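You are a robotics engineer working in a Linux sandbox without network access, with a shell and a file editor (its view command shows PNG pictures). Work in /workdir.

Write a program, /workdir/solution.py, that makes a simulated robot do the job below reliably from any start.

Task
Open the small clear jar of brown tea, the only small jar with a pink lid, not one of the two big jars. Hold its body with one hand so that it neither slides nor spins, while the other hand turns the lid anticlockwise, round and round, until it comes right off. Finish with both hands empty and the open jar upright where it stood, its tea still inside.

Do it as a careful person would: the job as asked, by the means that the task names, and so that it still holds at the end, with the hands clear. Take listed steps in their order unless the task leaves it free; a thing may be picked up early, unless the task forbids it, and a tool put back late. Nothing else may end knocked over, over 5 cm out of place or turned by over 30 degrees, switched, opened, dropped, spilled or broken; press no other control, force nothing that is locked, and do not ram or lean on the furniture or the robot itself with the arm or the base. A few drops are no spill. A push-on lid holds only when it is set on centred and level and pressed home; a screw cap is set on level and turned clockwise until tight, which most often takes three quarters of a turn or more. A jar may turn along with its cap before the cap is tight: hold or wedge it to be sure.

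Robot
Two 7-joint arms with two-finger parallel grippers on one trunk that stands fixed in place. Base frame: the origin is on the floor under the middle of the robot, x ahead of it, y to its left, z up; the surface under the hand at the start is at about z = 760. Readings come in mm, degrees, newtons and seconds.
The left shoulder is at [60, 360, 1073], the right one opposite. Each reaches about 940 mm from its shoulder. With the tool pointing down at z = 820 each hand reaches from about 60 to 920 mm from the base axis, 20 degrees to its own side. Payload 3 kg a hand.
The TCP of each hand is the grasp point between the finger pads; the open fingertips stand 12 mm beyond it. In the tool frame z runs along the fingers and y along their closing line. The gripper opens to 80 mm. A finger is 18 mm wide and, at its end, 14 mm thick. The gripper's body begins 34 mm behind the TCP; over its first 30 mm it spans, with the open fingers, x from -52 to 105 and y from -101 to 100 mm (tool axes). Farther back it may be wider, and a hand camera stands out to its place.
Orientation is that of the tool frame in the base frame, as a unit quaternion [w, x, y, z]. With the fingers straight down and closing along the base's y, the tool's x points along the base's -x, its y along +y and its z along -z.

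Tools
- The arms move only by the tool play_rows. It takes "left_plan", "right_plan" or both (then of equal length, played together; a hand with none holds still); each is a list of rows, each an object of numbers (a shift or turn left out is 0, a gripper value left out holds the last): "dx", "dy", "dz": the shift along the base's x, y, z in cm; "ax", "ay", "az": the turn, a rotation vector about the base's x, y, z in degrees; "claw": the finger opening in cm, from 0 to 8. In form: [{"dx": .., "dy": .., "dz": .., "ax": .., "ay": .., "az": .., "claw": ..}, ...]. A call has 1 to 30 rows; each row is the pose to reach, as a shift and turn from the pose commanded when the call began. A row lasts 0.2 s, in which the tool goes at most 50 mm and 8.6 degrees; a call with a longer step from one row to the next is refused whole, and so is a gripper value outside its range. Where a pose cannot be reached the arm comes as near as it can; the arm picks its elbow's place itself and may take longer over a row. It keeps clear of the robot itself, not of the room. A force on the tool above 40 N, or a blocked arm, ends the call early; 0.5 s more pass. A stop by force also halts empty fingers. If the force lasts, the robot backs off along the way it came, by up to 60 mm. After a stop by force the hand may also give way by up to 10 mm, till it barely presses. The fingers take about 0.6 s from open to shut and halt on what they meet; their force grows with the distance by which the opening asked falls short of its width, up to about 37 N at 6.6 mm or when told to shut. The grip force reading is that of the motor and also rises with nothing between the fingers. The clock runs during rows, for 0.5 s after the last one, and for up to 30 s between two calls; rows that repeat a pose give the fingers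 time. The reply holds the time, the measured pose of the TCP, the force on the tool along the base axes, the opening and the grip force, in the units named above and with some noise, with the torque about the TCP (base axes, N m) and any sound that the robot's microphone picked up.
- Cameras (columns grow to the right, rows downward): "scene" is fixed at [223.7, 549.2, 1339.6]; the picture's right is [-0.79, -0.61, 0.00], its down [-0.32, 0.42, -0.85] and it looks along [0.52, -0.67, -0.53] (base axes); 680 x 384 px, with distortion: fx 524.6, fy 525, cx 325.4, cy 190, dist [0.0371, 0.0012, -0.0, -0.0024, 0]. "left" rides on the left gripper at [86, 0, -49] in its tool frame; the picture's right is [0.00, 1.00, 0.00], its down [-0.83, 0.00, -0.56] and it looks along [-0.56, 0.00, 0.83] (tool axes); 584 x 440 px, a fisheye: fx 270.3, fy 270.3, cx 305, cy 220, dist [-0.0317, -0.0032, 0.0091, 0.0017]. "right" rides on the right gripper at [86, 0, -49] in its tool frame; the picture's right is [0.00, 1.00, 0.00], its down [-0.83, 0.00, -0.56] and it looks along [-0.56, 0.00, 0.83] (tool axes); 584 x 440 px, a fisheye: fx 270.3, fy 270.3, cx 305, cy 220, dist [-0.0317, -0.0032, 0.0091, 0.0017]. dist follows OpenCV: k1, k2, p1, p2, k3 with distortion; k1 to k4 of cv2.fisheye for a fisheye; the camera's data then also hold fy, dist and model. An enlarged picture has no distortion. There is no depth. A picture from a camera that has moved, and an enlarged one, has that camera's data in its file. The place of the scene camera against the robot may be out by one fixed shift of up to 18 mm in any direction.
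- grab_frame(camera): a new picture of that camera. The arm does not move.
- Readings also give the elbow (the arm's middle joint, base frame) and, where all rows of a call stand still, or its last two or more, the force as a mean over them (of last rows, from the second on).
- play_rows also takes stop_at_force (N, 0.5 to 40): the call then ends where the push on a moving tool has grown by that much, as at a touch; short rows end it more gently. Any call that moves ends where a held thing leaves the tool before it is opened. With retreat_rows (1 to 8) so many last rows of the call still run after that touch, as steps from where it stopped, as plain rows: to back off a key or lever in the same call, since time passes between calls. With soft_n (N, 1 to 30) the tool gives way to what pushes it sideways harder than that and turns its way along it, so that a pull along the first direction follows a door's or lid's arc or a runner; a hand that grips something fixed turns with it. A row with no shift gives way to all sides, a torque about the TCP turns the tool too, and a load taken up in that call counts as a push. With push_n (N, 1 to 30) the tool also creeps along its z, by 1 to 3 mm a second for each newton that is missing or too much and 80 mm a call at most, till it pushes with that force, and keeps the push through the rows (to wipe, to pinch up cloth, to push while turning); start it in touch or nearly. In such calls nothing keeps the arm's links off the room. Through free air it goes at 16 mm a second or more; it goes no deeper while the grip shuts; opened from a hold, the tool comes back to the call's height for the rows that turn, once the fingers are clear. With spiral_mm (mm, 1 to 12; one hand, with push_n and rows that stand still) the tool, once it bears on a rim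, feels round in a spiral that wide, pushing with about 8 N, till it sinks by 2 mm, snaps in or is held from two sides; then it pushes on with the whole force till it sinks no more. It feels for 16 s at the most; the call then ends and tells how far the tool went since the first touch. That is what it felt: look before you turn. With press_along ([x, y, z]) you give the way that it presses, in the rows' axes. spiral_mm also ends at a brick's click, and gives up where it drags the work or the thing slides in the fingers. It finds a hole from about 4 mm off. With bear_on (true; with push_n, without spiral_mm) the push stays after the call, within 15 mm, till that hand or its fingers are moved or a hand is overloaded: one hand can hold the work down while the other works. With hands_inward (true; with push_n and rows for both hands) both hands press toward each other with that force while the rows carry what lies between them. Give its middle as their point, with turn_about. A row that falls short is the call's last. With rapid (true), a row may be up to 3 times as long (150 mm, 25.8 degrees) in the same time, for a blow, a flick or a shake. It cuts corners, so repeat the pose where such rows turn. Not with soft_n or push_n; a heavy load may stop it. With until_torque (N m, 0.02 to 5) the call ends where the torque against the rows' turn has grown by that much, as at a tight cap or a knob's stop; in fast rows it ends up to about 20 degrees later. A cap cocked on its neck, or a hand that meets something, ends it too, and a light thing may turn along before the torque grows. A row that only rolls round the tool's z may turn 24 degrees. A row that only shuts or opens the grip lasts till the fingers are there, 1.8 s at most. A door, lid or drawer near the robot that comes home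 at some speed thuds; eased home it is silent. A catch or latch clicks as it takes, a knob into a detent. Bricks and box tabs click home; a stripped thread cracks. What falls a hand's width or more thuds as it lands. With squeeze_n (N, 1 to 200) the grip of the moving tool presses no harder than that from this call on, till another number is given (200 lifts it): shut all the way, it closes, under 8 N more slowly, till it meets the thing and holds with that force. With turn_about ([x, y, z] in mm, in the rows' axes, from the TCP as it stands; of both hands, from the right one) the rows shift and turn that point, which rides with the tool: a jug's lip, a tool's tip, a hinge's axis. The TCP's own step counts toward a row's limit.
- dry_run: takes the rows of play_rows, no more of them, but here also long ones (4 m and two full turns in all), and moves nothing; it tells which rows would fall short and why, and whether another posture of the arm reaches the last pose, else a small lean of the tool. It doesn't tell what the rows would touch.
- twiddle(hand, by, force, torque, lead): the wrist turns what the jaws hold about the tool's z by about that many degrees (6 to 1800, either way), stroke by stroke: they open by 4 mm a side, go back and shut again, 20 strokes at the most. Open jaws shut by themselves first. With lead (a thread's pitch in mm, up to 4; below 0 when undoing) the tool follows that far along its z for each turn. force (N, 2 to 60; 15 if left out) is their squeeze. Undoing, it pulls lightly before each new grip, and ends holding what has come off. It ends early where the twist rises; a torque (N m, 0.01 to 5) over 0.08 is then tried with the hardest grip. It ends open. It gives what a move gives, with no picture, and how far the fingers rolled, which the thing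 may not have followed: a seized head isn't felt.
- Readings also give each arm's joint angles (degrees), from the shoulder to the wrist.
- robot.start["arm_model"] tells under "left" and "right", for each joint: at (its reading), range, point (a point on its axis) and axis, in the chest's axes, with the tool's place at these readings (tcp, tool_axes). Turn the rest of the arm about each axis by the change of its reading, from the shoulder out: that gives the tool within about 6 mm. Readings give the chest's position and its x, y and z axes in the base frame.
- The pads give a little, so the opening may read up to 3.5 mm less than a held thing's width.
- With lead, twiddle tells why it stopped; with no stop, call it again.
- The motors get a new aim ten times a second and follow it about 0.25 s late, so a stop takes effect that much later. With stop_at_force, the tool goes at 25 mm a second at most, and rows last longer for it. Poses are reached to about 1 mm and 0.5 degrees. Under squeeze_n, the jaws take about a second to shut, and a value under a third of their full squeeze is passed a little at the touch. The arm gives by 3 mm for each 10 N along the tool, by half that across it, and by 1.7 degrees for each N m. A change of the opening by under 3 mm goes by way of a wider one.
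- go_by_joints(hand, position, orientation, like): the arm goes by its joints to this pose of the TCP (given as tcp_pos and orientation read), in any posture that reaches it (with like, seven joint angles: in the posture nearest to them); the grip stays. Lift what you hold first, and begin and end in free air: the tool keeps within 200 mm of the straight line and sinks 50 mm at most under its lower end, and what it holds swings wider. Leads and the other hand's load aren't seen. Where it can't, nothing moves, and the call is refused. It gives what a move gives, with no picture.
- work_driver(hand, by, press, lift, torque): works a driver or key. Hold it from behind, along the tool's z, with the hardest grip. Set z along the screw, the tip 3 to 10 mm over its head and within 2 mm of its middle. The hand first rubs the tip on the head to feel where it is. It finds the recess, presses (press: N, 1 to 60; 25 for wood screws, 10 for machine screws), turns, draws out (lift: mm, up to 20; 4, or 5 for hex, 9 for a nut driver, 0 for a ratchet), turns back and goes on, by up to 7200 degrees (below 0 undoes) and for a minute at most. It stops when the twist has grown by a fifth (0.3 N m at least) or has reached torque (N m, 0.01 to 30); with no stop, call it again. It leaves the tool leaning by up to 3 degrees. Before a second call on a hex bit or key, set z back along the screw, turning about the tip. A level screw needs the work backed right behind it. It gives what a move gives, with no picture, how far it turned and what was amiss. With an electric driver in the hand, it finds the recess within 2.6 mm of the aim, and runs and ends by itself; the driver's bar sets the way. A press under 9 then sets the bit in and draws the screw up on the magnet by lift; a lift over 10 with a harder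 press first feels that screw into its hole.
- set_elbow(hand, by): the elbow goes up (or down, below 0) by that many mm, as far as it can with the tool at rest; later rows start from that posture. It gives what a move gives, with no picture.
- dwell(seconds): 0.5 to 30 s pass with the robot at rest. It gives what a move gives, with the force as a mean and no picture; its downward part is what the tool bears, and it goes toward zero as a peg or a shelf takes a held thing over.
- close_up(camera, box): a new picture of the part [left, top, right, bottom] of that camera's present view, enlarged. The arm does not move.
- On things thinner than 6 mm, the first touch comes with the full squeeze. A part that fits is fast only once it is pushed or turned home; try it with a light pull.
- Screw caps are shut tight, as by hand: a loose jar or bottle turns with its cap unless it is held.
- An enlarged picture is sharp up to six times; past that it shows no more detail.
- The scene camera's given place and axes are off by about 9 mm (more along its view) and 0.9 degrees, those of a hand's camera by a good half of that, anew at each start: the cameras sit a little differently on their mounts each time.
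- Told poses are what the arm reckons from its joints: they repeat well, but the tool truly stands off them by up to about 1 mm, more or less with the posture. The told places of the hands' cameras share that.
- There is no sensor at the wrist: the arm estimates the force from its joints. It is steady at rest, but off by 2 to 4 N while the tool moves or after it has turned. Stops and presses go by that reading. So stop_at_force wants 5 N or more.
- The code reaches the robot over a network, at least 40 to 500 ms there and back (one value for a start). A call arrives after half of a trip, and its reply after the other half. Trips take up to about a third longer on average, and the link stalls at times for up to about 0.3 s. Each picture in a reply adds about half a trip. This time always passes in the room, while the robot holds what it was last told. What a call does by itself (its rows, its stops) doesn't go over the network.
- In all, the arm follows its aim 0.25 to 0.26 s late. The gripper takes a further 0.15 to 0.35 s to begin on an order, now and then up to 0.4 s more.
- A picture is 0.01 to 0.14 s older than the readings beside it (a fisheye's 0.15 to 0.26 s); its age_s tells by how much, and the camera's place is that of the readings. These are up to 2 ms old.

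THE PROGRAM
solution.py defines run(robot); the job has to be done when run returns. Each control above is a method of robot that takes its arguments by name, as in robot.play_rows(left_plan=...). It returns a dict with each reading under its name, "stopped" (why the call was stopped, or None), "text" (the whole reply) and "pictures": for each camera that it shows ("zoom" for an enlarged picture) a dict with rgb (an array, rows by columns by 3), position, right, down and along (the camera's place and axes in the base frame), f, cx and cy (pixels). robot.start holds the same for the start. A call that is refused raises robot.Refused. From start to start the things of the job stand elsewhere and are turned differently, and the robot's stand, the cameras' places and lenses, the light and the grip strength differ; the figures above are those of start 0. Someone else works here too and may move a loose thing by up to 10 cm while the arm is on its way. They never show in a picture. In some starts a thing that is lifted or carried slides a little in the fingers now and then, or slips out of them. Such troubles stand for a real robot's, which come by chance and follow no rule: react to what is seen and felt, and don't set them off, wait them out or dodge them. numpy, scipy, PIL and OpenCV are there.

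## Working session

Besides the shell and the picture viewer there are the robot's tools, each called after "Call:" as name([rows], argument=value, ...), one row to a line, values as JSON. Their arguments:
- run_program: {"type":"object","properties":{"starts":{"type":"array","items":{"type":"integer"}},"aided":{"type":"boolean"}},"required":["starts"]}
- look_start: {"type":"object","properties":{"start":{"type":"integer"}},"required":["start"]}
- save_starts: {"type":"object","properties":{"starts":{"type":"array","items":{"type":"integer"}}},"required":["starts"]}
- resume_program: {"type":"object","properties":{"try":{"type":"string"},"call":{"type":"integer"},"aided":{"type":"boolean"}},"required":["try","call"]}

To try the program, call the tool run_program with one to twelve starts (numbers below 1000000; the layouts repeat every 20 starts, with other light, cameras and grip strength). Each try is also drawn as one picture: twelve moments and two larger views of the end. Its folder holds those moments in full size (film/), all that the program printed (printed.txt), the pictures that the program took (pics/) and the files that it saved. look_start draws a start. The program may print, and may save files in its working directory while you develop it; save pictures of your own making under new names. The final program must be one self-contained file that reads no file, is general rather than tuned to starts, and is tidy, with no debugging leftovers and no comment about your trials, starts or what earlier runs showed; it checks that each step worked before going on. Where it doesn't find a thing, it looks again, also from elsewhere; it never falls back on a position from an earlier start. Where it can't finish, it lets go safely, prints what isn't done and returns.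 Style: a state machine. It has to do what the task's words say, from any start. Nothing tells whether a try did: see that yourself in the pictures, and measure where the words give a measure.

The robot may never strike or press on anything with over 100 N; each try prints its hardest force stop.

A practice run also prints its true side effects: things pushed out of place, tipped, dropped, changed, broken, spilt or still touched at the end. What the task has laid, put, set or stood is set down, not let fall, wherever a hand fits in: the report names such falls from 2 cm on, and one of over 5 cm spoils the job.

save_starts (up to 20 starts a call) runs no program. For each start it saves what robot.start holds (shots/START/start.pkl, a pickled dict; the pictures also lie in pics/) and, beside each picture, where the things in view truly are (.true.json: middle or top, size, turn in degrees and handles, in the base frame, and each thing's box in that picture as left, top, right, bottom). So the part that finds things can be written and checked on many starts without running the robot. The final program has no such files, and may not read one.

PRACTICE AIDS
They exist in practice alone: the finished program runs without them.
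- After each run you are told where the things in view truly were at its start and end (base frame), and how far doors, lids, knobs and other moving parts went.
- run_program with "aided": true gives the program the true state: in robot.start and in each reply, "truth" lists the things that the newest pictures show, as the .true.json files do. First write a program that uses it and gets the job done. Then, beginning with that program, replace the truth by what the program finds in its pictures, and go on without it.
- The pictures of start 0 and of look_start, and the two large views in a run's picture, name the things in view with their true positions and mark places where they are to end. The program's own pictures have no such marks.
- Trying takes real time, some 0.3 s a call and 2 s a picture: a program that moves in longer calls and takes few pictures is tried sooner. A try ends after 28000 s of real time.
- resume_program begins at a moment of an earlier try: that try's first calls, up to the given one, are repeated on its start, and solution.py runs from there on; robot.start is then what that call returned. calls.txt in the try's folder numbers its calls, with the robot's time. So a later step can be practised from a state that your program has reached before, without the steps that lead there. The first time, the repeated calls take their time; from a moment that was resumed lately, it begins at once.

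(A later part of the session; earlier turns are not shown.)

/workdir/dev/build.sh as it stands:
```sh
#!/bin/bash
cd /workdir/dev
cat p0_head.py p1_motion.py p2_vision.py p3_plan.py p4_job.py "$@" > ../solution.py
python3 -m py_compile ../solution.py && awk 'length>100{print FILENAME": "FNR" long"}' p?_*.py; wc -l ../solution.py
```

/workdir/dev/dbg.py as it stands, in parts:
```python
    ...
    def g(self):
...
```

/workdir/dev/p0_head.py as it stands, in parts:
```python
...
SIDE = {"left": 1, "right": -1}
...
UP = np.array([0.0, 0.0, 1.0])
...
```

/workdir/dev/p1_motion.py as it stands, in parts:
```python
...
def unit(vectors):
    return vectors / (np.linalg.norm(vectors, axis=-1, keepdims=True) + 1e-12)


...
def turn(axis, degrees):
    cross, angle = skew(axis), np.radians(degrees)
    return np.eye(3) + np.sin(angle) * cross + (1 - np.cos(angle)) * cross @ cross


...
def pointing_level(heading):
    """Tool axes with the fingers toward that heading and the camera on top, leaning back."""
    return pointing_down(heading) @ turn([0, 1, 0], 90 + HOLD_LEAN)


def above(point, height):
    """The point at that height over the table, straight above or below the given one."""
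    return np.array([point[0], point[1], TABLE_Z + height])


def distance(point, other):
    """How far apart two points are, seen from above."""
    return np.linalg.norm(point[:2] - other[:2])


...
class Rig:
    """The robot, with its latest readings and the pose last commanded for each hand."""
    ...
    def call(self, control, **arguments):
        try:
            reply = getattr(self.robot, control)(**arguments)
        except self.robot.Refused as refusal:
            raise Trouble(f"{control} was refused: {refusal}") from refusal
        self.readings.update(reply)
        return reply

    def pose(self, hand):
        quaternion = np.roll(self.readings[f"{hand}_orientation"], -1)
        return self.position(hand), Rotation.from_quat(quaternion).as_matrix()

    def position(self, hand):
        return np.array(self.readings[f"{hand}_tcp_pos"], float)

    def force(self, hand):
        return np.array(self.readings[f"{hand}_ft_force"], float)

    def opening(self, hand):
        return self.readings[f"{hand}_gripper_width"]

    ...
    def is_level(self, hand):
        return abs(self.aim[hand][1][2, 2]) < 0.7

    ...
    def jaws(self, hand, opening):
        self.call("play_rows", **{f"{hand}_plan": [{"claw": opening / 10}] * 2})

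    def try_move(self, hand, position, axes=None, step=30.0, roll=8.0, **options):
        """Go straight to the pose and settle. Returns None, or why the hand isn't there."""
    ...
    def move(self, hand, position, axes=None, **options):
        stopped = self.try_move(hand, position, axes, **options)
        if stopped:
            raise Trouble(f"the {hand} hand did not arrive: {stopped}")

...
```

```bash
cd /workdir/dev && cat e3.py e4.py | head -70; ls ../runs | head -60 | tr '\n' ' '; head -14 ../runs/019_start108/calls.txt | cut -c1-120
```

```text
def run(robot):
    x=X(robot)
    jar=np.array([388,-35.])
    def tr():
        o=robot.grab_frame(camera='left')
        print('   TRUTH',[(t['name'][:6],t['centre'],t['yaw'],t['tilt'],t['foot_top_z']) for t in o['truth'] if abs(t['centre'][0]-388)<30 and 'yaw' in t])
    x.move('right',np.r_[jar,866],down(150))
    for i in range(16):
        o=x.call('play_rows',right_plan=[{'claw':0}]); x.show('%d shut'%i,'right',o); x.show('   ','left',o)
        o=x.call('play_rows',right_plan=[{'az':a,'dz':0.05*a/60} for a in range(5,61,5)]); x.show('turn','right',o); x.show('   ','left',o)
        if 'sound' in o['text'] : print(o['text'])
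        o=x.call('play_rows',right_plan=[{'dz':.1},{'dz':.2},{'dz':.3},{'dz':.3},{'dz':.3},{'dz':.3}]); x.show('pull','right',o); x.show('   ','left',o)
        print([ (k,v) for k,v in o.items() if 'mean' in k or 'sound' in k or 'hear' in k])
        tr()
        o=x.call('play_rows',right_plan=[{'dz':-.15},{'dz':-.3}])
        o=x.call('play_rows',right_plan=[{'claw':8}]+[{'az':-a} for a in range(10,61,10)]); x.show('back','right',o)

def run(robot):
    import json
    np.set_printoptions(precision=1,suppress=True,linewidth=200)
    rig=Rig(robot); log=[]; state={}
    def jar(o):
        for t in o.get('truth',[]):
            if 'filled brown' in t['name']: state['jar']=np.array(t['centre'])
        return state['jar']
    jar(robot.start)
    def look(h,tag):
        o=rig.call('grab_frame',camera=h); j=jar(o); p,R=rig.pose(h)
        log.append(dict(hand=h,tag=tag,tcp=p.tolist(),R=R.tolist(),jar=j.tolist(),truth=o['truth']))
        print(tag,h,rig.readings['time_s'],j,p-rig.aim[h][0],rig.readings[h+'_joint angles'])
        json.dump(log,open('log.json','w'))
    def park(h): rig.move(h,np.array([400,SIDE[h]*480,1100.]),pointing_down(180))
    for h in SIDE: rig.move(h,above(rig.position(h),360))
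    for h in sorted(SIDE,key=lambda h:SIDE[h]*rig.position(h)[1]):
        rig.move(h,np.array([450,SIDE[h]*240,1120.]),pointing_down(180))
    for h in SIDE: look(h,'survey')
    holder='right' if state['jar'][1]>0 else 'left'
    for h in (OTHER[holder],holder):
        park(OTHER[h])
        for off,z in((0,270),(85,190),(-85,190),(0,150)):
            back=(rig.arms[h].points[0]-state['jar'])[:2]; gap=max(0,np.linalg.norm(back)-700); st=state['jar'][:2]+gap*unit(back)
            a=pointing_down(np.degrees(np.arctan2(back[1],back[0]))+off); rig.move(h,above(st,z+.6*gap),a); look(h,'cal')
    h=holder
    rig.move(h,above(st,290))
    A=pointing_level(SIDE[h]*(-5)); fw=unit(A[:,2]*[1,1,0])
    rig.swing(h,above(state['jar']-65*fw,290),A); look(h,'high')
    rig.move(h,above(state['jar']-65*fw,185)); look(h,'mid')
    rig.feel(h,above(state['jar']-65*fw,90)); look(h,'low')
    rig.move(h,above(state['jar']-40*fw,90)); look(h,'near')
002_start5 003_start5 004_start5 005_start1 005_start10 005_start9 006_start10 006_start12 006_start13 006_start18 006_start6 006_start9 007_start0 008_start1 008_start10 008_start2 008_start3 008_start4 008_start5 008_start6 008_start7 008_start8 008_start9 009_start1 010_start1 011_start1 012_start1 013_start1 014_start11 014_start12 014_start13 014_start14 014_start15 014_start16 014_start17 014_start18 014_start19 015_start17 015_start3 015_start4 015_start7 016_start7 017_start8 018_start13 018_start17 018_start3 018_start4 018_start7 018_start9 019_start101 019_start103 019_start105 019_start108 019_start114 019_start116 019_start118 019_start119 1 1.8 s play_rows
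2 3.3 s play_rows
3 6.2 s play_rows
4 9.0 s play_rows
5 11.3 s play_rows
6 13.7 s play_rows
7 15.9 s play_rows
8 19.9 s play_rows
9 24.6 s play_rows
10 28.3 s play_rows
11 31.7 s play_rows
12 33.4 s play_rows
13 34.7 s play_rows
14 36.1 s play_rows
```

```bash
cd /workdir/dev && cat > e6.py <<'EOF'

np.set_printoptions(precision=1,suppress=True,linewidth=200)
def run(robot):
    rig=Rig(robot); h='right'
    def tr(tag):
        o=rig.call('grab_frame',camera=h)
        print(tag,rig.position(h),rig.force(h),rig.opening(h),[(t['centre'],t['yaw'],t['tilt']) for t in o['truth'] if 'filled brown' in t['name']])
    tr('held')
    p=rig.aim[h][0]
    rig.jaws(h,80); tr('open')
    for b in (2,4,6,8,12,16):
        rig.move(h,p+b*UP); tr('up %d'%b)
    for b in (8,0,-4,-8,0,8,16,30):
        rig.move(h,p+b*UP,step=2); tr('to %d'%b)
EOF
./build.sh e6.py
```

```text
1037 ../solution.py
```

Call:
resume_program(try="019_start108", call=11, aided=true)

```text
start 108: the program crashed; ended at 57 s after 22 calls; force stops 0; side effects: pack was pushed out of place; pack is still touched; pack/cap is still touched; picture: runs/020_start108/film.png
truly, at the start (base frame, mm): filled brown tea jar middle [669.0, 14.0, 812.0], turned -13.0 degrees; tongs middle [561.0, 255.0, 775.0], turned -90.0 degrees; dial middle [550.0, -300.0, 808.0], turned to 0.0 degrees (shut 0.0, open 355.0); small screw lid middle [669.0, 14.0, 860.0], turned -13.0 degrees; open packing jar middle [775.0, -215.0, 812.0], turned -75.0 degrees; kitchen timer middle [550.0, -300.0, 777.0], turned -90.0 degrees; small screw lid middle [710.0, -140.0, 767.0], turned -90.0 degrees; syrup pump middle [953.0, -130.0, 924.0], slid to -0.0 (shut 0.0, open 13.0); wide funnel middle [890.0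, -285.0, 798.0], turned -90.0 degrees; tea scoop middle [795.0, -400.0, 777.0], turned -8.0 degrees; stalk tray middle [916.0, 264.0, 782.0], turned -90.0 degrees
truly, at the end (base frame, mm): filled brown tea jar middle [673.0, -251.0, 812.0], turned -13.0 degrees; small screw lid middle [673.0, -251.0, 860.0], turned -13.0 degrees; open packing jar middle [775.0, -215.0, 812.0], turned -75.0 degrees; dial middle [550.0, -300.0, 808.0], turned to 0.0 degrees (shut 0.0, open 355.0); small screw lid middle [710.0, -140.0, 767.0], turned -90.0 degrees; kitchen timer middle [550.0, -300.0, 777.0], turned -90.0 degrees; tea scoop middle [795.0, -400.0, 777.0], turned -8.0 degrees; wide funnel middle [890.0, -285.0, 798.0], turned -90.0 degrees; syrup pump middle [953.0, -130.0, 924.0], slid to -0.0 (shut 0.0, open 13.0); syrup bottle middle [970.0, -130.0, 826.0], turned -90.0 degrees; small screw lid middle [1015.0, -250.0, 860.0], turned -75.0 degrees; empty capped jar middle [1015.0, -250.0, 812.0], turned -75.0 degrees; scale tare button middle [871.0, 35.0, 777.0], slid to -0.0 (shut 0.0, open 2.0); scale power button middle [893.0, 35.0, 777.0], slid to -0.0 (shut 0.0, open 2.0); small screw lid middle [1015.0, -440.0, 860.0], turned -101.0 degrees; filled herb tea jar middle [1015.0, -440.0, 812.0], turned -101.0 degrees
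truly, parts that move: dial turns from 0 (shut) to 355 (open) degrees: 0 at the start, 0 to 0 on the way, 0 at the end; syrup pump slides from 0 (shut) to 13 (open) mm: -0 at the start, -0 to -0 on the way, -0 at the end; scale tare button slides from 0 (shut) to 2 (open) mm: -0 at the start, -0 to -0 on the way, -0 at the end; scale power button slides from 0 (shut) to 2 (open) mm: -0 at the start, -0 to -0 on the way, -0 at the end
held [ 672.3 -246.6  860.3] [-0.9 -0.1 -0.3] 73.2 [([672.0, -247.0, 813.0], -13.0, 0)]
open [ 672.3 -246.6  860.3] [ 0.3  0.2 -0.2] 79.9 [([672.0, -250.0, 813.0], -13.0, 0)]
up 2 [ 671.9 -246.4  861.7] [ 1.3 -0.5 -1.7] 79.9 [([672.0, -251.0, 814.0], -13.0, 0)]
up 4 [ 671.9 -246.4  863.7] [ 1.4  0.6 -1.3] 79.9 [([672.0, -251.0, 816.0], -13.0, 0)]
up 6 [ 671.9 -246.6  865.6] [ 1.5 -0.6 -1.5] 79.9 [([672.0, -251.0, 818.0], -13.0, 0)]
up 8 [ 671.9 -246.4  867.8] [ 0.4 -0.7 -2.2] 79.9 [([672.0, -251.0, 820.0], -13.0, 0)]
up 12 [ 671.9 -246.6  871.9] [-0.3 -0.1 -1.8] 79.9 [([672.0, -251.0, 824.0], -13.0, 0)]
up 16 [ 672.  -246.5  875.4] [ 0.   0.4 -1.4] 79.9 [([672.0, -251.0, 828.0], -13.0, 1)]
to 8 [ 671.9 -246.1  867.4] [0.2 0.3 0.1] 79.9 [([672.0, -250.0, 820.0], -13.0, 1)]
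to 0 [ 672.1 -246.1  860.6] [ 0.2 -0.6  1.1] 79.9 [([672.0, -250.0, 813.0], -13.0, 0)]
to -4 [ 672.7 -246.6  859.7] [-1.  -0.7  7.8] 79.9 [([672.0, -251.0, 812.0], -13.0, 0)]
Traceback (most recent call last):
  File "solution.py", line 1037, in run
    rig.move(h,p+b*UP,step=2); tr('to %d'%b)
    ~~~~~~~~^^^^^^^^^^^^^^^^^
  File "solution.py", line 234, in move
    raise Trouble(f"the {hand} hand did not arrive: {stopped}")
<run_path>.Trouble: the right hand did not arrive: it fell short
```

```bash
cd /workdir/dev && grep -n -A1 '== release' ../runs/018_start7/trace.txt | cut -c1-100; grep -n -A1 '== release' ../runs/018_start17/trace.txt | cut -c1-100; grep -A3 '== hold' ../runs/018_start*/trace.txt | grep -E '7[0-9]\.[0-9] [0-9]' | sed -E 's/, /,/g' | awk '{print $1,$2,$6,$7}'
cat > e7.py <<'EOF'

np.set_printoptions(precision=1,suppress=True,linewidth=200)
def run(robot):
    rig=Rig(robot); h=[k for k in SIDE if rig.is_level(k)][0]
    def tr():
        o=rig.call('grab_frame',camera=h)
        return np.array([[*t['centre'],t['yaw'],t['tilt']] for t in o['truth'] if 'filled brown' in t['name']][0])
    ax=rig.aim[h][1]; head=np.degrees(np.arctan2(ax[1,2],ax[0,2]))
    j=tr(); out=[]
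    for k,nxt in enumerate(head+np.arange(-18,18.1,0.5)):
        fw=turn(UP,head)[:,0]; p=rig.aim[h][0]; w=rig.opening(h)
        rig.jaws(h,80); rig.move(h,p-30*fw,step=6)
        j2=tr(); d=j2-j
        out.append('%.1f:%.1f'%(j[3]-head,w)+(str(d) if np.abs(d).max()>1.5 else ''))
        j=j2
        if j[4]>5: break
        head=nxt; fw=turn(UP,head)[:,0]
        rig.move(h,above(j[:3]-37.5*fw,73),pointing_level(head),step=6)
        rig.move(h,above(j[:3]-7.5*fw,73),step=5)
        rig.jaws(h,0)
    print(' '.join(out))
EOF
./build.sh e7.py
```

```text
258:== release
259-92 185.8 play_rows {'right_plan': (2, {'claw': 8.0})} 
291:== release
292-104 201.4 play_rows {'right_plan': (2, {'claw': 8.0})} 
../runs/018_start13/trace.txt- l 79.9 0.0
../runs/018_start13/trace.txt- r 73.8 27.8
../runs/018_start17/trace.txt- r 75.3 32.2
../runs/018_start3/trace.txt- l 75.0 32.0
../runs/018_start4/trace.txt- l 73.2 37.9
../runs/018_start7/trace.txt- r 75.3 38.9
../runs/018_start9/trace.txt- r 74.5 39.8
1044 ../solution.py
```

Call:
resume_program(try="018_start7", call=91, aided=true)

```text
start 7: the program ran to its end; ended at 792 s after 439 calls; force stops 0; side effects: pack was pushed out of place; pack is still touched; picture: runs/021_start7/film.png
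truly, at the start (base frame, mm): filled brown tea jar middle [498.0, 176.0, 812.0], turned -80.0 degrees; tongs middle [611.0, 305.0, 775.0], turned -90.0 degrees; small screw lid middle [498.0, 176.0, 860.0], turned -80.0 degrees; small screw lid middle [760.0, -90.0, 767.0], turned -90.0 degrees; dial middle [600.0, -250.0, 808.0], turned to 0.0 degrees (shut 0.0, open 355.0); kitchen timer middle [600.0, -250.0, 777.0], turned -90.0 degrees; open packing jar middle [825.0, -165.0, 812.0], turned -75.0 degrees
truly, at the end (base frame, mm): filled brown tea jar middle [472.0, 245.0, 813.0], turned -82.0 degrees; tongs middle [611.0, 305.0, 775.0], turned -90.0 degrees; small screw lid middle [658.0, 568.0, 767.0], turned -180.0 degrees; stalk end middle [739.0, 541.0, 761.0], turned -55.0 degrees; leaf crumb middle [758.0, 620.0, 761.0], turned 10.0 degrees; stalk end middle [752.0, 348.0, 761.0], turned 60.0 degrees; stalk end middle [740.0, 714.0, 761.0], turned 10.0 degrees; leaf crumb middle [795.0, 675.0, 761.0], turned -70.0 degrees; leaf crumb middle [772.0, 410.0, 761.0], turned -40.0 degrees; leaf jar middle [888.0, 791.0, 886.0], turned -78.0 degrees; herb tray middle [941.0, 544.0, 782.0], turned -90.0 degrees; small screw lid middle [760.0, -90.0, 767.0], turned -90.0 degrees
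truly, parts that move: dial turns from 0 (shut) to 355 (open) degrees: 0 at the start, 0 to 0 on the way, 0 at the end; syrup pump slides from 0 (shut) to 13 (open) mm: -0 at the start, -0 to -0 on the way, -0 at the end
-90.1:75.3 -72.1:73.5 -72.6:73.2 -73.1:73.2[-18.  -1.   0. -14.   0.] -87.6:75.0 -88.1:75.3 -88.6:75.3 -89.1:75.3 -89.6:75.3 -89.1:75.0[1. 2. 0. 0. 0.] -89.6:75.3 -90.1:75.3 -90.6:75.3 -91.1:75.3 -91.6:75.3 -92.1:75.3 -92.6:75.0 -93.1:75.0 -93.6:75.0 -94.1:75.0 -94.6:75.0 -96.1:74.7 -96.6:74.7 -97.1:74.7 -97.6:74.4 -98.1:74.1 -99.6:74.1 -99.1:73.8 -100.6:73.8 -100.1:73.8 -100.6:73.5 -102.1:73.5 -102.6:73.2 -103.1:73.2 -103.6:73.2 -105.1:73.2 -105.6:73.2 -106.1:73.2 -106.6:73.2 -106.1:73.2 -106.6:73.2 -107.1:73.2 -107.6:73.2 -108.1:73.2 -107.6:73.5 -108.1:73.5 -108.6:73.5 -109.1:73.5 -109.6:73.8 -110.1:73.8 -109.6:73.8 -110.1:73.8[0. 3. 0. 0. 0.] -110.6:73.8[0. 3. 0. 2. 0.] -109.1:73.8 -109.6:73.8 -110.1:73.8 -110.6:74.1 -110.1:74.1 -110.6:73.8[-1.  3.  0.  1.  0.] -110.1:73.8[0. 3. 0. 2. 0.] -108.6:73.5 -109.1:73.8 -109.6:73.8 -110.1:73.8 -109.6:73.8 -110.1:74.1 -110.6:74.1 -110.1:74.1[-1.  4.  0.  2.  0.] -108.6:73.5 -109.1:73.5 -108.6:73.8 -109.1:73.8 -109.6:73.8
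```

```bash
cd /workdir/dev && cat > e8.py <<'EOF'

np.set_printoptions(precision=0,suppress=True,linewidth=200)
def run(robot):
    import json
    rig=Rig(robot); h=[k for k in SIDE if rig.is_level(k)][0]; log=[]
    def tr(tag):
        o=rig.call('grab_frame',camera=h); p,R=rig.pose(h)
        j=np.array([[*t['centre'],t['yaw'],t['tilt']] for t in o['truth'] if 'filled brown' in t['name']][0])
        log.append(dict(hand=h,tag=tag,tcp=p.tolist(),R=R.tolist(),jar=j.tolist())); json.dump(log,open('log.json','w'))
        return j
    ax=rig.aim[h][1]; head=head0=np.degrees(np.arctan2(ax[1,2],ax[0,2]))
    j=tr('held'); out=[]; g=np.random.default_rng(1); home=j[:3].copy()
    for k in range(120):
        F=turn(UP,head); fw=F[:,0]; p=rig.aim[h][0]; w=rig.opening(h); rel=(j[3]-head)%30-15
        s='%.1f'%rel
        for attempt in range(4):
            rig.jaws(h,80); rig.move(h,p-16*fw,step=6)
            j2=tr('back'); d=j2-j; d[:3]=d[:3]@F
            if np.abs(d).max()>2.4: s+=str(d[:4].round().astype(int))
            if d[0]>-2.4: break
            rig.move(h,p-(16+d[0])*fw,step=3); rig.jaws(h,0); s+='R%.1f'%rig.opening(h)
        rig.move(h,p-30*fw,step=6)
        if attempt:
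            j2=tr('out'); d=j2-j; d[:3]=d[:3]@F; s+='out'+str(d[:4].round().astype(int))
        j=j2; out.append(s)
        if j[4]>5: break
        head=j[3]-15-g.uniform(-5,5); head=head0+(head-head0+15)%30-15
        fw=turn(UP,head)[:,0]; c=j[:3]+[0.3,-1,0]; z=73+g.uniform(-1,1)
        rig.move(h,above(c-37.5*fw,z),pointing_level(head),step=6)
        rig.move(h,above(c-g.uniform(6.5,8.5)*fw,z),step=5)
        rig.jaws(h,0)
    print(' '.join(out))
EOF
./build.sh e8.py
```

```text
1055 ../solution.py
```

Call:
resume_program(try="018_start7", call=91, aided=true)

```text
start 7: the program ran to its end; ended at 1315 s after 859 calls; force stops 0; side effects: pack was pushed out of place; pack is still touched; picture: runs/022_start7/film.png
truly, at the start (base frame, mm): filled brown tea jar middle [498.0, 176.0, 812.0], turned -80.0 degrees; tongs middle [611.0, 305.0, 775.0], turned -90.0 degrees; small screw lid middle [498.0, 176.0, 860.0], turned -80.0 degrees; small screw lid middle [760.0, -90.0, 767.0], turned -90.0 degrees; dial middle [600.0, -250.0, 808.0], turned to 0.0 degrees (shut 0.0, open 355.0); kitchen timer middle [600.0, -250.0, 777.0], turned -90.0 degrees; open packing jar middle [825.0, -165.0, 812.0], turned -75.0 degrees
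truly, at the end (base frame, mm): filled brown tea jar middle [520.0, 49.0, 813.0], turned -89.0 degrees; small screw lid middle [658.0, 568.0, 767.0], turned -180.0 degrees; small screw lid middle [760.0, -90.0, 767.0], turned -90.0 degrees; tongs middle [611.0, 305.0, 775.0], turned -90.0 degrees; stalk end middle [739.0, 541.0, 761.0], turned -55.0 degrees; leaf crumb middle [758.0, 620.0, 761.0], turned 10.0 degrees; dial middle [600.0, -250.0, 808.0], turned to 0.0 degrees (shut 0.0, open 355.0); kitchen timer middle [600.0, -250.0, 777.0], turned -90.0 degrees; stalk end middle [740.0, 714.0, 761.0], turned 10.0 degrees; leaf crumb middle [795.0, 675.0, 761.0], turned -70.0 degrees; leaf crumb middle [772.0, 410.0, 761.0], turned -40.0 degrees; leaf jar middle [888.0, 791.0, 886.0], turned -78.0 degrees; stalk end middle [752.0, 348.0, 761.0], turned 60.0 degrees; open packing jar middle [825.0, -165.0, 812.0], turned -75.0 degrees; herb tray middle [941.0, 544.0, 782.0], turned -90.0 degrees; scale tare button middle [921.0, 85.0, 777.0], slid to -0.0 (shut 0.0, open 2.0)
truly, parts that move: dial turns from 0 (shut) to 355 (open) degrees: 0 at the start, 0 to 0 on the way, 0 at the end; scale tare button slides from 0 (shut) to 2 (open) mm: -0 at the start, -0 to -0 on the way, -0 at the end
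-15.0 0.1 4.5[-6 -4  0 -7]R72.9[-6 -2  0 -6]R73.2[-6 -1  0 -6]R72.9[-6 -1  0 -6]R72.9out[-25  -1   1  -6] 3.3[ 4 -1 -1 -5] -4.7 -1.7 -0.5 -3.0 -2.2 4.6 -2.2 0.2 2.8 -4.6 -4.4 0.9 0.1 -3.5 2.9 -3.1 3.6 -2.3 2.2 -2.8 4.6 3.9 -4.8 3.3 -2.5 3.3 -3.4 1.9 -4.9 -3.9 2.3 3.7 -1.6 5.0 -4.3 2.0 -0.8 0.9 -1.3 -3.9 -1.9 4.7 2.6 1.9 -0.1 0.1 2.7 4.6[ 0 -3  0  0] 3.5 -3.1 3.4[ 0 -3  0  0] 1.3 -1.9 -3.0 -1.4 -1.2 -0.1 2.5 4.1 5.0 1.1 -1.4 -0.5 -3.7 -1.1 3.6 -2.1 -4.2 2.7 -4.7 0.7 -3.5 2.2 -4.5 0.4 4.5 3.5 -3.8 1.0 -2.1 1.5 -0.7 -1.1 -2.8 3.8 3.3 4.6 -3.7 3.7 4.3 -3.9 1.3 3.1 1.7 -4.8 1.5 2.6 -2.2 -0.0 4.7 -4.4 1.2 4.5 -4.3 -3.6 -1.3 -4.5 -2.3 -2.3 2.5 3.3[ 0 -3  0  0] -3.0 0.2 -2.9 4.1 -3.3
```

```bash
cd /workdir/dev && sed -n '92,114p' ../runs/022_start7/calls.txt | tr '\n' ';'; cat > e9.py <<'EOF'

np.set_printoptions(precision=1,suppress=True,linewidth=200)
ORDER='pitch+ pitch- roll+ roll- down yaw+ yaw- side+ side- fwd up'.split()
def run(robot):
    rig=Rig(robot); h=[k for k in SIDE if rig.is_level(k)][0]
    def tr():
        o=rig.call('grab_frame',camera=h)
        return np.array([[*t['centre'],t['yaw'],t['tilt']] for t in o['truth'] if 'filled brown' in t['name']][0])
    for name in ORDER:
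        p,A=rig.aim[h]; fw=unit(A[:,2]*[1,1,0]); sd=np.cross(UP,fw); s=-1 if name[-1]=='-' else 1
        q,B={'yaw':(p,turn(UP,8*s)@A),'pitch':(p,turn(sd,5*s)@A),'roll':(p,turn(fw,3*s)@A),'down':(p-3*UP,A),'up':(p+3*UP,A),'side':(p+3*s*sd,A),'fwd':(p+6*fw,A)}[name.strip('+-')]
        j0=tr()
        rig.move(h,q,B,step=2,roll=2); f=rig.force(h); j1=tr()
        rig.move(h,q-4*fw,B,step=2); j2=tr()
        print(name,j1-j0,f,'| back',j2-j1)
        if np.linalg.norm((j2-j1)[:2])<1.5: break
        rig.move(h,p,A,step=2,roll=2)
EOF
./build.sh e9.py
```

```text
92 184.6 s grab_frame;93 185.8 s play_rows;94 187.2 s play_rows;95 187.3 s grab_frame;96 188.8 s play_rows;97 190.0 s play_rows;98 192.2 s play_rows;99 193.6 s play_rows;100 194.9 s play_rows;101 196.3 s play_rows;102 196.4 s grab_frame;103 197.9 s play_rows;104 198.8 s play_rows;105 201.0 s play_rows;106 202.9 s play_rows;107 204.5 s play_rows;108 205.9 s play_rows;109 206.0 s grab_frame;110 207.3 s play_rows;111 209.2 s play_rows;112 210.4 s play_rows;113 211.3 s play_rows;114 211.4 s grab_frame;1040 ../solution.py
```

Call:
resume_program(try="022_start7", call=109, aided=true)

```text
start 7: the program ran to its end; ended at 214 s after 11 calls; force stops 0; side effects: none; picture: runs/023_start7/film.png
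truly, at the start (base frame, mm): filled brown tea jar middle [498.0, 176.0, 812.0], turned -80.0 degrees; tongs middle [611.0, 305.0, 775.0], turned -90.0 degrees; small screw lid middle [498.0, 176.0, 860.0], turned -80.0 degrees; small screw lid middle [760.0, -90.0, 767.0], turned -90.0 degrees; dial middle [600.0, -250.0, 808.0], turned to 0.0 degrees (shut 0.0, open 355.0); kitchen timer middle [600.0, -250.0, 777.0], turned -90.0 degrees; open packing jar middle [825.0, -165.0, 812.0], turned -75.0 degrees
truly, at the end (base frame, mm): filled brown tea jar middle [491.0, 169.0, 812.0], turned -89.0 degrees; tongs middle [611.0, 305.0, 775.0], turned -90.0 degrees; small screw lid middle [658.0, 568.0, 767.0], turned -180.0 degrees; stalk end middle [739.0, 541.0, 761.0], turned -55.0 degrees; stalk end middle [740.0, 714.0, 761.0], turned 10.0 degrees; leaf crumb middle [795.0, 675.0, 761.0], turned -70.0 degrees; stalk end middle [752.0, 348.0, 761.0], turned 60.0 degrees; leaf crumb middle [772.0, 410.0, 761.0], turned -40.0 degrees; leaf jar middle [888.0, 791.0, 886.0], turned -78.0 degrees; small screw lid middle [760.0, -90.0, 767.0], turned -90.0 degrees; herb tray middle [941.0, 544.0, 782.0], turned -90.0 degrees; dial middle [600.0, -250.0, 808.0], turned to 0.0 degrees (shut 0.0, open 355.0); kitchen timer middle [600.0, -250.0, 777.0], turned -90.0 degrees; leaf crumb middle [776.0, 887.0, 761.0], turned -15.0 degrees
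truly, parts that move: dial turns from 0 (shut) to 355 (open) degrees: 0 at the start, 0 to 0 on the way, 0 at the end; scale tare button slides from 0 (shut) to 2 (open) mm: -0 at the start, -0 to -0 on the way, -0 at the end
pitch+ [-1.  0.  0.  0.  0.] [-0.4  1.1  0.2] | back [-2. -2.  1. -3.  0.]
pitch- [0. 0. 0. 0. 0.] [-0.3 -0.8  1.3] | back [0. 0. 0. 0. 0.]
```

```bash
cd /workdir/dev && cat > e10.py <<'EOF'

np.set_printoptions(precision=1,suppress=True,linewidth=200)
def run(robot):
    rig=Rig(robot); h=min(SIDE,key=lambda k:rig.position(k)[2])
    def tr():
        o=rig.call('grab_frame',camera=h)
        return np.array([[*t['centre'],t['yaw'],t['tilt']] for t in o['truth'] if 'filled brown' in t['name']][0])
    p,A=rig.aim[h]; j0=tr()
    rig.jaws(h,80); print('open',tr()-j0)
    for c in range(1,9):
        rig.move(h,p-3*c*A[:,2],A@turn([0,1,0],-6*(c%2)),roll=2)
        print(c,tr()-j0,rig.force(h))
EOF
./build.sh e10.py; head -3 ../runs/009_start1/calls.txt; wc -l ../runs/009_start1/calls.txt; grep -A1 '== release' ../runs/008_start1/trace.txt | cut -c1-80
```

```text
1035 ../solution.py
1 1.2 s play_rows
2 2.5 s play_rows
3 5.2 s play_rows
101 ../runs/009_start1/calls.txt
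== release
81 175.0 play_rows {'left_plan': (2, {'claw': 8.0})} 
```

Call:
resume_program(try="022_start7", call=109, aided=true)

```text
start 7: the program ran to its end; ended at 221 s after 19 calls; force stops 0; side effects: none; picture: runs/024_start7/film.png
truly, at the start (base frame, mm): filled brown tea jar middle [498.0, 176.0, 812.0], turned -80.0 degrees; tongs middle [611.0, 305.0, 775.0], turned -90.0 degrees; small screw lid middle [498.0, 176.0, 860.0], turned -80.0 degrees; small screw lid middle [760.0, -90.0, 767.0], turned -90.0 degrees; dial middle [600.0, -250.0, 808.0], turned to 0.0 degrees (shut 0.0, open 355.0); kitchen timer middle [600.0, -250.0, 777.0], turned -90.0 degrees; open packing jar middle [825.0, -165.0, 812.0], turned -75.0 degrees
truly, at the end (base frame, mm): filled brown tea jar middle [489.0, 169.0, 812.0], turned -91.0 degrees; tongs middle [611.0, 305.0, 775.0], turned -90.0 degrees; small screw lid middle [658.0, 568.0, 767.0], turned -180.0 degrees; stalk end middle [739.0, 541.0, 761.0], turned -55.0 degrees; leaf crumb middle [758.0, 620.0, 761.0], turned 10.0 degrees; stalk end middle [740.0, 714.0, 761.0], turned 10.0 degrees; leaf crumb middle [795.0, 675.0, 761.0], turned -70.0 degrees; leaf crumb middle [772.0, 410.0, 761.0], turned -40.0 degrees; stalk end middle [752.0, 348.0, 761.0], turned 60.0 degrees; leaf jar middle [888.0, 791.0, 886.0], turned -78.0 degrees; herb tray middle [941.0, 544.0, 782.0], turned -90.0 degrees; small screw lid middle [760.0, -90.0, 767.0], turned -90.0 degrees; dial middle [600.0, -250.0, 808.0], turned to 0.0 degrees (shut 0.0, open 355.0); kitchen timer middle [600.0, -250.0, 777.0], turned -90.0 degrees
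truly, parts that move: dial turns from 0 (shut) to 355 (open) degrees: 0 at the start, 0 to 0 on the way, 0 at the end
open [0. 0. 0. 0. 0.]
1 [-4. -1.  0. -3.  0.] [ 1.4 -2.7  0.3]
2 [-5. -1.  0. -4.  0.] [ 0.2 -0.3  0. ]
3 [-5. -1.  0. -4.  0.] [ 0.5 -0.9  0.3]
4 [-5. -1.  0. -4.  0.] [-0.1 -0.4  0.4]
5 [-5. -1.  0. -4.  0.] [ 0.2 -0.2 -0.4]
6 [-5. -1.  0. -4.  0.] [-0.6 -2.6  1.2]
7 [-5. -1.  0. -4.  0.] [-0.6 -1.   0.8]
8 [-5. -1.  0. -4.  0.] [-0.6 -1.   0.3]
```

Call:
resume_program(try="019_start108", call=11, aided=true)

```text
start 108: the program ran to its end; ended at 56 s after 19 calls; force stops 0; side effects: pack was pushed out of place; pack is still touched; pack/cap is still touched; picture: runs/025_start108/film.png
truly, at the start (base frame, mm): filled brown tea jar middle [669.0, 14.0, 812.0], turned -13.0 degrees; tongs middle [561.0, 255.0, 775.0], turned -90.0 degrees; dial middle [550.0, -300.0, 808.0], turned to 0.0 degrees (shut 0.0, open 355.0); small screw lid middle [669.0, 14.0, 860.0], turned -13.0 degrees; open packing jar middle [775.0, -215.0, 812.0], turned -75.0 degrees; kitchen timer middle [550.0, -300.0, 777.0], turned -90.0 degrees; small screw lid middle [710.0, -140.0, 767.0], turned -90.0 degrees; syrup pump middle [953.0, -130.0, 924.0], slid to -0.0 (shut 0.0, open 13.0); wide funnel middle [890.0, -285.0, 798.0], turned -90.0 degrees; tea scoop middle [795.0, -400.0, 777.0], turned -8.0 degrees; stalk tray middle [916.0, 264.0, 782.0], turned -90.0 degrees
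truly, at the end (base frame, mm): filled brown tea jar middle [672.0, -251.0, 836.0], turned -14.0 degrees; small screw lid middle [672.0, -251.0, 884.0], turned -14.0 degrees; open packing jar middle [775.0, -215.0, 812.0], turned -75.0 degrees; dial middle [550.0, -300.0, 808.0], turned to 0.0 degrees (shut 0.0, open 355.0); small screw lid middle [710.0, -140.0, 767.0], turned -90.0 degrees; kitchen timer middle [550.0, -300.0, 777.0], turned -90.0 degrees; tea scoop middle [795.0, -400.0, 777.0], turned -8.0 degrees; wide funnel middle [890.0, -285.0, 798.0], turned -90.0 degrees; syrup pump middle [953.0, -130.0, 924.0], slid to -0.0 (shut 0.0, open 13.0); syrup bottle middle [970.0, -130.0, 826.0], turned -90.0 degrees; small screw lid middle [1015.0, -250.0, 860.0], turned -75.0 degrees; empty capped jar middle [1015.0, -250.0, 812.0], turned -75.0 degrees; scale tare button middle [871.0, 35.0, 777.0], slid to -0.0 (shut 0.0, open 2.0); scale power button middle [893.0, 35.0, 777.0], slid to -0.0 (shut 0.0, open 2.0); small screw lid middle [1015.0, -440.0, 860.0], turned -101.0 degrees; filled herb tea jar middle [1015.0, -440.0, 812.0], turned -101.0 degrees
truly, parts that move: dial turns from 0 (shut) to 355 (open) degrees: 0 at the start, 0 to 0 on the way, 0 at the end; syrup pump slides from 0 (shut) to 13 (open) mm: -0 at the start, -0 to -0 on the way, -0 at the end; scale tare button slides from 0 (shut) to 2 (open) mm: -0 at the start, -0 to -0 on the way, -0 at the end; scale power button slides from 0 (shut) to 2 (open) mm: -0 at the start, -0 to -0 on the way, -0 at the end
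open [ 0. -3.  0.  0.  0.]
1 [ 4. -4.  3.  0.  6.] [ 1.3 -0.3  0.6]
2 [ 0. -3.  5.  0.  0.] [ 0.7 -1.1 -1.6]
3 [ 5. -4.  9. -1.  6.] [ 0.6 -0.7 -2.2]
4 [ 0. -4. 11.  0.  1.] [ 0.9 -0.1 -0.8]
5 [ 5. -4. 14. -1.  6.] [ 0.6  1.3 -1.5]
6 [ 0. -4. 17.  0.  1.] [ 1.3 -1.  -1. ]
7 [ 5. -4. 20. -1.  6.] [ 1.3  1.7 -1.5]
8 [ 0. -4. 23. -1.  1.] [ 0.5  0.4 -1.4]
```

```bash
cd /workdir/dev && cat > e11.py <<'EOF'

np.set_printoptions(precision=1,suppress=True,linewidth=200)
X,Y,Z=np.eye(3)
def remedies(p,A):
    return {'rock':[(p,A@turn(Y,a)) for a in (6,-6,6,-6,0)],
     'rock+slide':[(p+s*A[:,0],A@turn(Y,a)) for s,a in ((3,-6),(6,6),(9,-6),(12,6),(15,0))],
     'twist':[(p-3*UP,A@turn(Z,a)) for a in (0,15,-15,0)],
     'side':[(p-3*UP+s*A[:,1],A) for s in (0,4,-4,0)],
     'slide':[(p-3*UP+s*A[:,0],A) for s in (0,15)],
     'roll':[(p,A@turn(X,a)) for a in (3,-3,0)]}
def run(robot):
    rig=Rig(robot); h=min(SIDE,key=lambda k:rig.position(k)[2])
    def tr():
        o=rig.call('grab_frame',camera=h)
        return np.array([[*t['centre'],t['yaw'],t['tilt']] for t in o['truth'] if 'filled brown' in t['name']][0])
    p,A=rig.aim[h]; j0=tr()
    rig.jaws(h,80); print('open',tr()-j0)
    for name,path in remedies(p,A).items():
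        for q,B in path: rig.try_move(h,q,B,step=2,roll=2); print('    ',rig.force(h),tr()-j0)
        rig.move(h,np.r_[q[:2],p[2]+6],A,step=2); d=tr()-j0; print(name,d)
        if d[2]<3: break
        rig.move(h,p,A,step=2)
EOF
./build.sh e11.py
```

```text
1045 ../solution.py
```

Call:
resume_program(try="019_start108", call=11, aided=true)

```text
start 108: the program ran to its end; ended at 52 s after 15 calls; force stops 0; side effects: pack was pushed out of place; picture: runs/026_start108/film.png
truly, at the start (base frame, mm): filled brown tea jar middle [669.0, 14.0, 812.0], turned -13.0 degrees; tongs middle [561.0, 255.0, 775.0], turned -90.0 degrees; dial middle [550.0, -300.0, 808.0], turned to 0.0 degrees (shut 0.0, open 355.0); small screw lid middle [669.0, 14.0, 860.0], turned -13.0 degrees; open packing jar middle [775.0, -215.0, 812.0], turned -75.0 degrees; kitchen timer middle [550.0, -300.0, 777.0], turned -90.0 degrees; small screw lid middle [710.0, -140.0, 767.0], turned -90.0 degrees; syrup pump middle [953.0, -130.0, 924.0], slid to -0.0 (shut 0.0, open 13.0); wide funnel middle [890.0, -285.0, 798.0], turned -90.0 degrees; tea scoop middle [795.0, -400.0, 777.0], turned -8.0 degrees; stalk tray middle [916.0, 264.0, 782.0], turned -90.0 degrees
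truly, at the end (base frame, mm): filled brown tea jar middle [681.0, -249.0, 812.0], turned -18.0 degrees; small screw lid middle [681.0, -249.0, 860.0], turned -18.0 degrees; open packing jar middle [775.0, -215.0, 812.0], turned -75.0 degrees; dial middle [550.0, -300.0, 808.0], turned to 0.0 degrees (shut 0.0, open 355.0); small screw lid middle [710.0, -140.0, 767.0], turned -90.0 degrees; kitchen timer middle [550.0, -300.0, 777.0], turned -90.0 degrees; tea scoop middle [795.0, -400.0, 777.0], turned -8.0 degrees; wide funnel middle [890.0, -285.0, 798.0], turned -90.0 degrees; syrup pump middle [953.0, -130.0, 924.0], slid to -0.0 (shut 0.0, open 13.0); syrup bottle middle [970.0, -130.0, 826.0], turned -90.0 degrees; small screw lid middle [1015.0, -250.0, 860.0], turned -75.0 degrees; empty capped jar middle [1015.0, -250.0, 812.0], turned -75.0 degrees; scale tare button middle [871.0, 35.0, 777.0], slid to -0.0 (shut 0.0, open 2.0); scale power button middle [893.0, 35.0, 777.0], slid to -0.0 (shut 0.0, open 2.0); small screw lid middle [1015.0, -440.0, 860.0], turned -101.0 degrees; filled herb tea jar middle [1015.0, -440.0, 812.0], turned -101.0 degrees
truly, parts that move: dial turns from 0 (shut) to 355 (open) degrees: 0 at the start, 0 to 0 on the way, 0 at the end; syrup pump slides from 0 (shut) to 13 (open) mm: -0 at the start, -0 to -0 on the way, -0 at the end; scale tare button slides from 0 (shut) to 2 (open) mm: -0 at the start, -0 to -0 on the way, -0 at the end; scale power button slides from 0 (shut) to 2 (open) mm: -0 at the start, -0 to -0 on the way, -0 at the end
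open [ 0. -3.  0.  0.  0.]
     [ 2.  -1.1  3.4] [-3. -4.  2. -1.  5.]
     [ 0.5 -0.6 -0.1] [ 9. -2. -1. -5.  0.]
     [ 1.1  0.1 -1.7] [ 9. -2. -1. -5.  0.]
     [0.6 0.5 0.3] [ 9. -2. -1. -5.  0.]
     [ 1.   0.  -0.8] [ 9. -2. -1. -5.  0.]
rock [ 9. -2. -1. -5.  0.]
```

```bash
cd /workdir/runs && python3 - <<'EOF'
import glob,re
for f in sorted(glob.glob('0*/trace.txt')):
    L=open(f).read().split('\n')
    n=sum("'az': 60.0" in l for l in L)
    out=[]
    for i,l in enumerate(L):
        m=re.search(r"\{'(l|r)\w+_plan': \((\d+).*STOP stopped in row (\d+)",l)
        if m:
            r=[x for x in L[i+1:i+3] if x.strip().startswith(m.group(1))][0]
            v=re.findall(r'\[([^\]]*)\]',r)
            out.append('z=%s F=%s j6=%s'%(v[0].split(',')[2],v[1].split(',')[2],v[3].split(',')[5]))
    print(f[:-10],n,*out,end=' | ')
EOF
```

```text
007_start0 5 z= 772.5 F= -0.6 j6= 6.5 | 008_start1 5 z= 772.7 F= 1.0 j6= 32.1 | 008_start10 5 z= 772.9 F= -0.2 j6= 31.7 | 008_start2 5 z= 772.9 F= 0.5 j6= 31.9 | 008_start3 5 z= 773.6 F= 1.2 j6= 14.4 | 008_start4 5 z= 773.3 F= 0.4 j6= 45.7 | 008_start5 5 z= 773.1 F= 0.5 j6= 28.7 | 008_start6 5 z= 772.8 F= 0.8 j6= 41.5 | 008_start7 5 z= 772.6 F= 2.4 j6= 36.2 | 008_start8 5 z= 772.5 F= 1.0 j6= 29.7 | 008_start9 5 z= 772.7 F= 2.4 j6= 23.3 | 014_start11 5 z= 773.2 F= 0.8 j6= 10.4 | 014_start12 5 z= 772.6 F= -0.7 j6= 22.1 | 014_start13 5 z= 773.0 F= 1.3 j6= 31.7 | 014_start14 5 z= 773.5 F= -0.5 j6= 38.2 | 014_start15 5 z= 772.6 F= 0.8 j6= 30.0 | 014_start16 5 z= 772.9 F= -1.0 j6= 46.6 | 014_start17 5 z= 772.6 F= 0.1 j6= 45.0 | 014_start18 5 z= 773.1 F= -1.1 j6= 9.4 | 014_start19 0 | 015_start17 5 | 015_start3 5 | 015_start4 5 | 015_start7 6 z= 771.9 F= -0.3 j6= 38.1 | 018_start13 0 | 018_start17 5 z= 785.1 F= -0.7 j6= 48.6 | 018_start3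 5 z= 772.6 F= -1.1 j6= 8.5 | 018_start4 5 z= 778.3 F= 1.1 j6= 17.0 | 018_start7 5 z= 773.3 F= -0.4 j6= 33.3 | 018_start9 5 z= 772.7 F= 0.0 j6= 7.5 | 019_start101 5 z= 772.9 F= 0.3 j6= 11.3 | 019_start103 5 z= 773.1 F= -0.7 j6= 11.8 | 019_start105 0 | 019_start108 0 | 019_start114 5 z= 772.6 F= 1.5 j6= 13.9 | 019_start116 5 z= 772.6 F= 0.7 j6= 23.8 | 019_start118 5 z= 773.1 F= -3.0 j6= 17.5 | 019_start119 5 z= 773.0 F= 2.7 j6= 7.6 | 
```

```bash
cd /workdir/dev && cat > e12.py <<'EOF'

np.set_printoptions(precision=1,suppress=True,linewidth=200)
def run(robot):
    rig=Rig(robot); h='right'
    p,A=rig.aim[h]
    o=rig.call('grab_frame',camera=h); print(p,[(t['centre'],t['foot_top_z'],t['tilt']) for t in o['truth'] if 'screw lid' in t['name'] and distance(p,np.array(t['centre']))<20])
    for z in (18,16,15,14,13,12,11,10,9):
        s=rig.try_move(h,above(p,z),step=1); print(z,rig.position(h)[2],rig.force(h),s and s[:90])
    for step in (1.5,1.5,1.0,1.0,0.6,0.6):
        rig.move(h,above(p,24),step=3)
        s=rig.try_move(h,above(p,6),step=step,stop_at_force=7); print(step,rig.position(h)[2],rig.force(h),s and s[30:90])
EOF
./build.sh e12.py
```

```text
1034 ../solution.py
```

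Call:
resume_program(try="019_start114", call=96, aided=true)

```text
start 114: the program ran to its end; ended at 263 s after 22 calls; force stops 1, the hardest at 40 N; side effects: pack was pushed out of place; pack is still touched; pack/cap is still touched; picture: runs/027_start114/film.png
truly, at the start (base frame, mm): filled brown tea jar middle [570.0, 23.0, 812.0], turned 30.0 degrees; tongs middle [561.0, 355.0, 775.0], turned -90.0 degrees; small screw lid middle [570.0, 23.0, 860.0], turned 30.0 degrees; dial middle [550.0, -200.0, 808.0], turned to 0.0 degrees (shut 0.0, open 355.0); kitchen timer middle [550.0, -200.0, 777.0], turned -90.0 degrees; open packing jar middle [775.0, -115.0, 812.0], turned -75.0 degrees; tea scoop middle [795.0, -300.0, 777.0], turned -8.0 degrees; small screw lid middle [710.0, -40.0, 767.0], turned -90.0 degrees; wide funnel middle [890.0, -185.0, 798.0], turned -90.0 degrees; syrup pump middle [953.0, -30.0, 924.0], slid to -0.0 (shut 0.0, open 13.0)
truly, at the end (base frame, mm): filled brown tea jar middle [641.0, 162.0, 813.0], turned 32.0 degrees; small screw lid middle [509.0, -397.0, 767.0], turned -56.0 degrees; kitchen timer middle [550.0, -200.0, 777.0], turned -90.0 degrees; dial middle [550.0, -200.0, 808.0], turned to 0.0 degrees (shut 0.0, open 355.0); small screw lid middle [710.0, -40.0, 767.0], turned -90.0 degrees; tongs middle [561.0, 355.0, 775.0], turned -90.0 degrees; batch card middle [735.0, -550.0, 761.0], turned -87.0 degrees; tea scoop middle [795.0, -300.0, 777.0], turned -8.0 degrees; open packing jar middle [775.0, -115.0, 812.0], turned -75.0 degrees; kitchen scale middle [959.0, 150.0, 770.0], turned -90.0 degrees; filter bag pack middle [981.0, 162.0, 797.0]; weighing tub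 middle [983.0, 162.0, 803.0], turned -92.0 degrees; stalk tray middle [916.0, 364.0, 782.0], turned -90.0 degrees; syrup pump middle [953.0, -30.0, 924.0], slid to -0.0 (shut 0.0, open 13.0); syrup bottle middle [970.0, -30.0, 826.0], turned -90.0 degrees; rubber stamp middle [900.0, -480.0, 799.0], turned -85.0 degrees
truly, parts that move: dial turns from 0 (shut) to 355 (open) degrees: 0 at the start, 0 to 0 on the way, 0 at the end; syrup pump slides from 0 (shut) to 13 (open) mm: -0 at the start, -0 to -0 on the way, -0 at the end; scale tare button slides from 0 (shut) to 2 (open) mm: -0 at the start, -0 to -0 on the way, -0 at the end; scale power button slides from 0 (shut) to 2 (open) mm: -0 at the start, -0 to -0 on the way, -0 at the end
[ 508.4 -397.3  789.9] [([509.0, -397.0, 784.0], [777.0, 792.0], 0)]
18 778.2 [ 0.2 -0.8  2.2] None
16 775.7 [ 0.4 -0.7  1.3] None
15 774.6 [ 1.5 -1.   1.2] None
14 773.8 [ 1.1 -0.6  0.4] None
13 772.6 [ 1.7 -0.5  0.3] None
12 772.3 [ 2.6 -0.3  1.2] None
11 772.3 [ 1.1 -0.5  3.2] None
10 772.3 [0.4 0.9 6.7] None
9 772.3 [1.  0.6 7.2] None
1.5 772.5 [-2.1  0.6  1.2] : the force on the tool changed by as much as was asked; the
1.5 772.5 [-0.6  1.8 -0.5] : the force on the tool changed by as much as was asked; the
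1.0 772.5 [-0.5  0.7  1.9] : the force on the tool changed by as much as was asked; the
1.0 772.5 [-2.   0.5 -0.9] : the force on the tool changed by as much as was asked; the
0.6 772.4 [-0.9 -0.7  1.7] : the force on the tool passed its limit at 40 N (the readin
0.6 772.6 [0.1 0.4 1.2] : the force on the tool changed by as much as was asked; the
```

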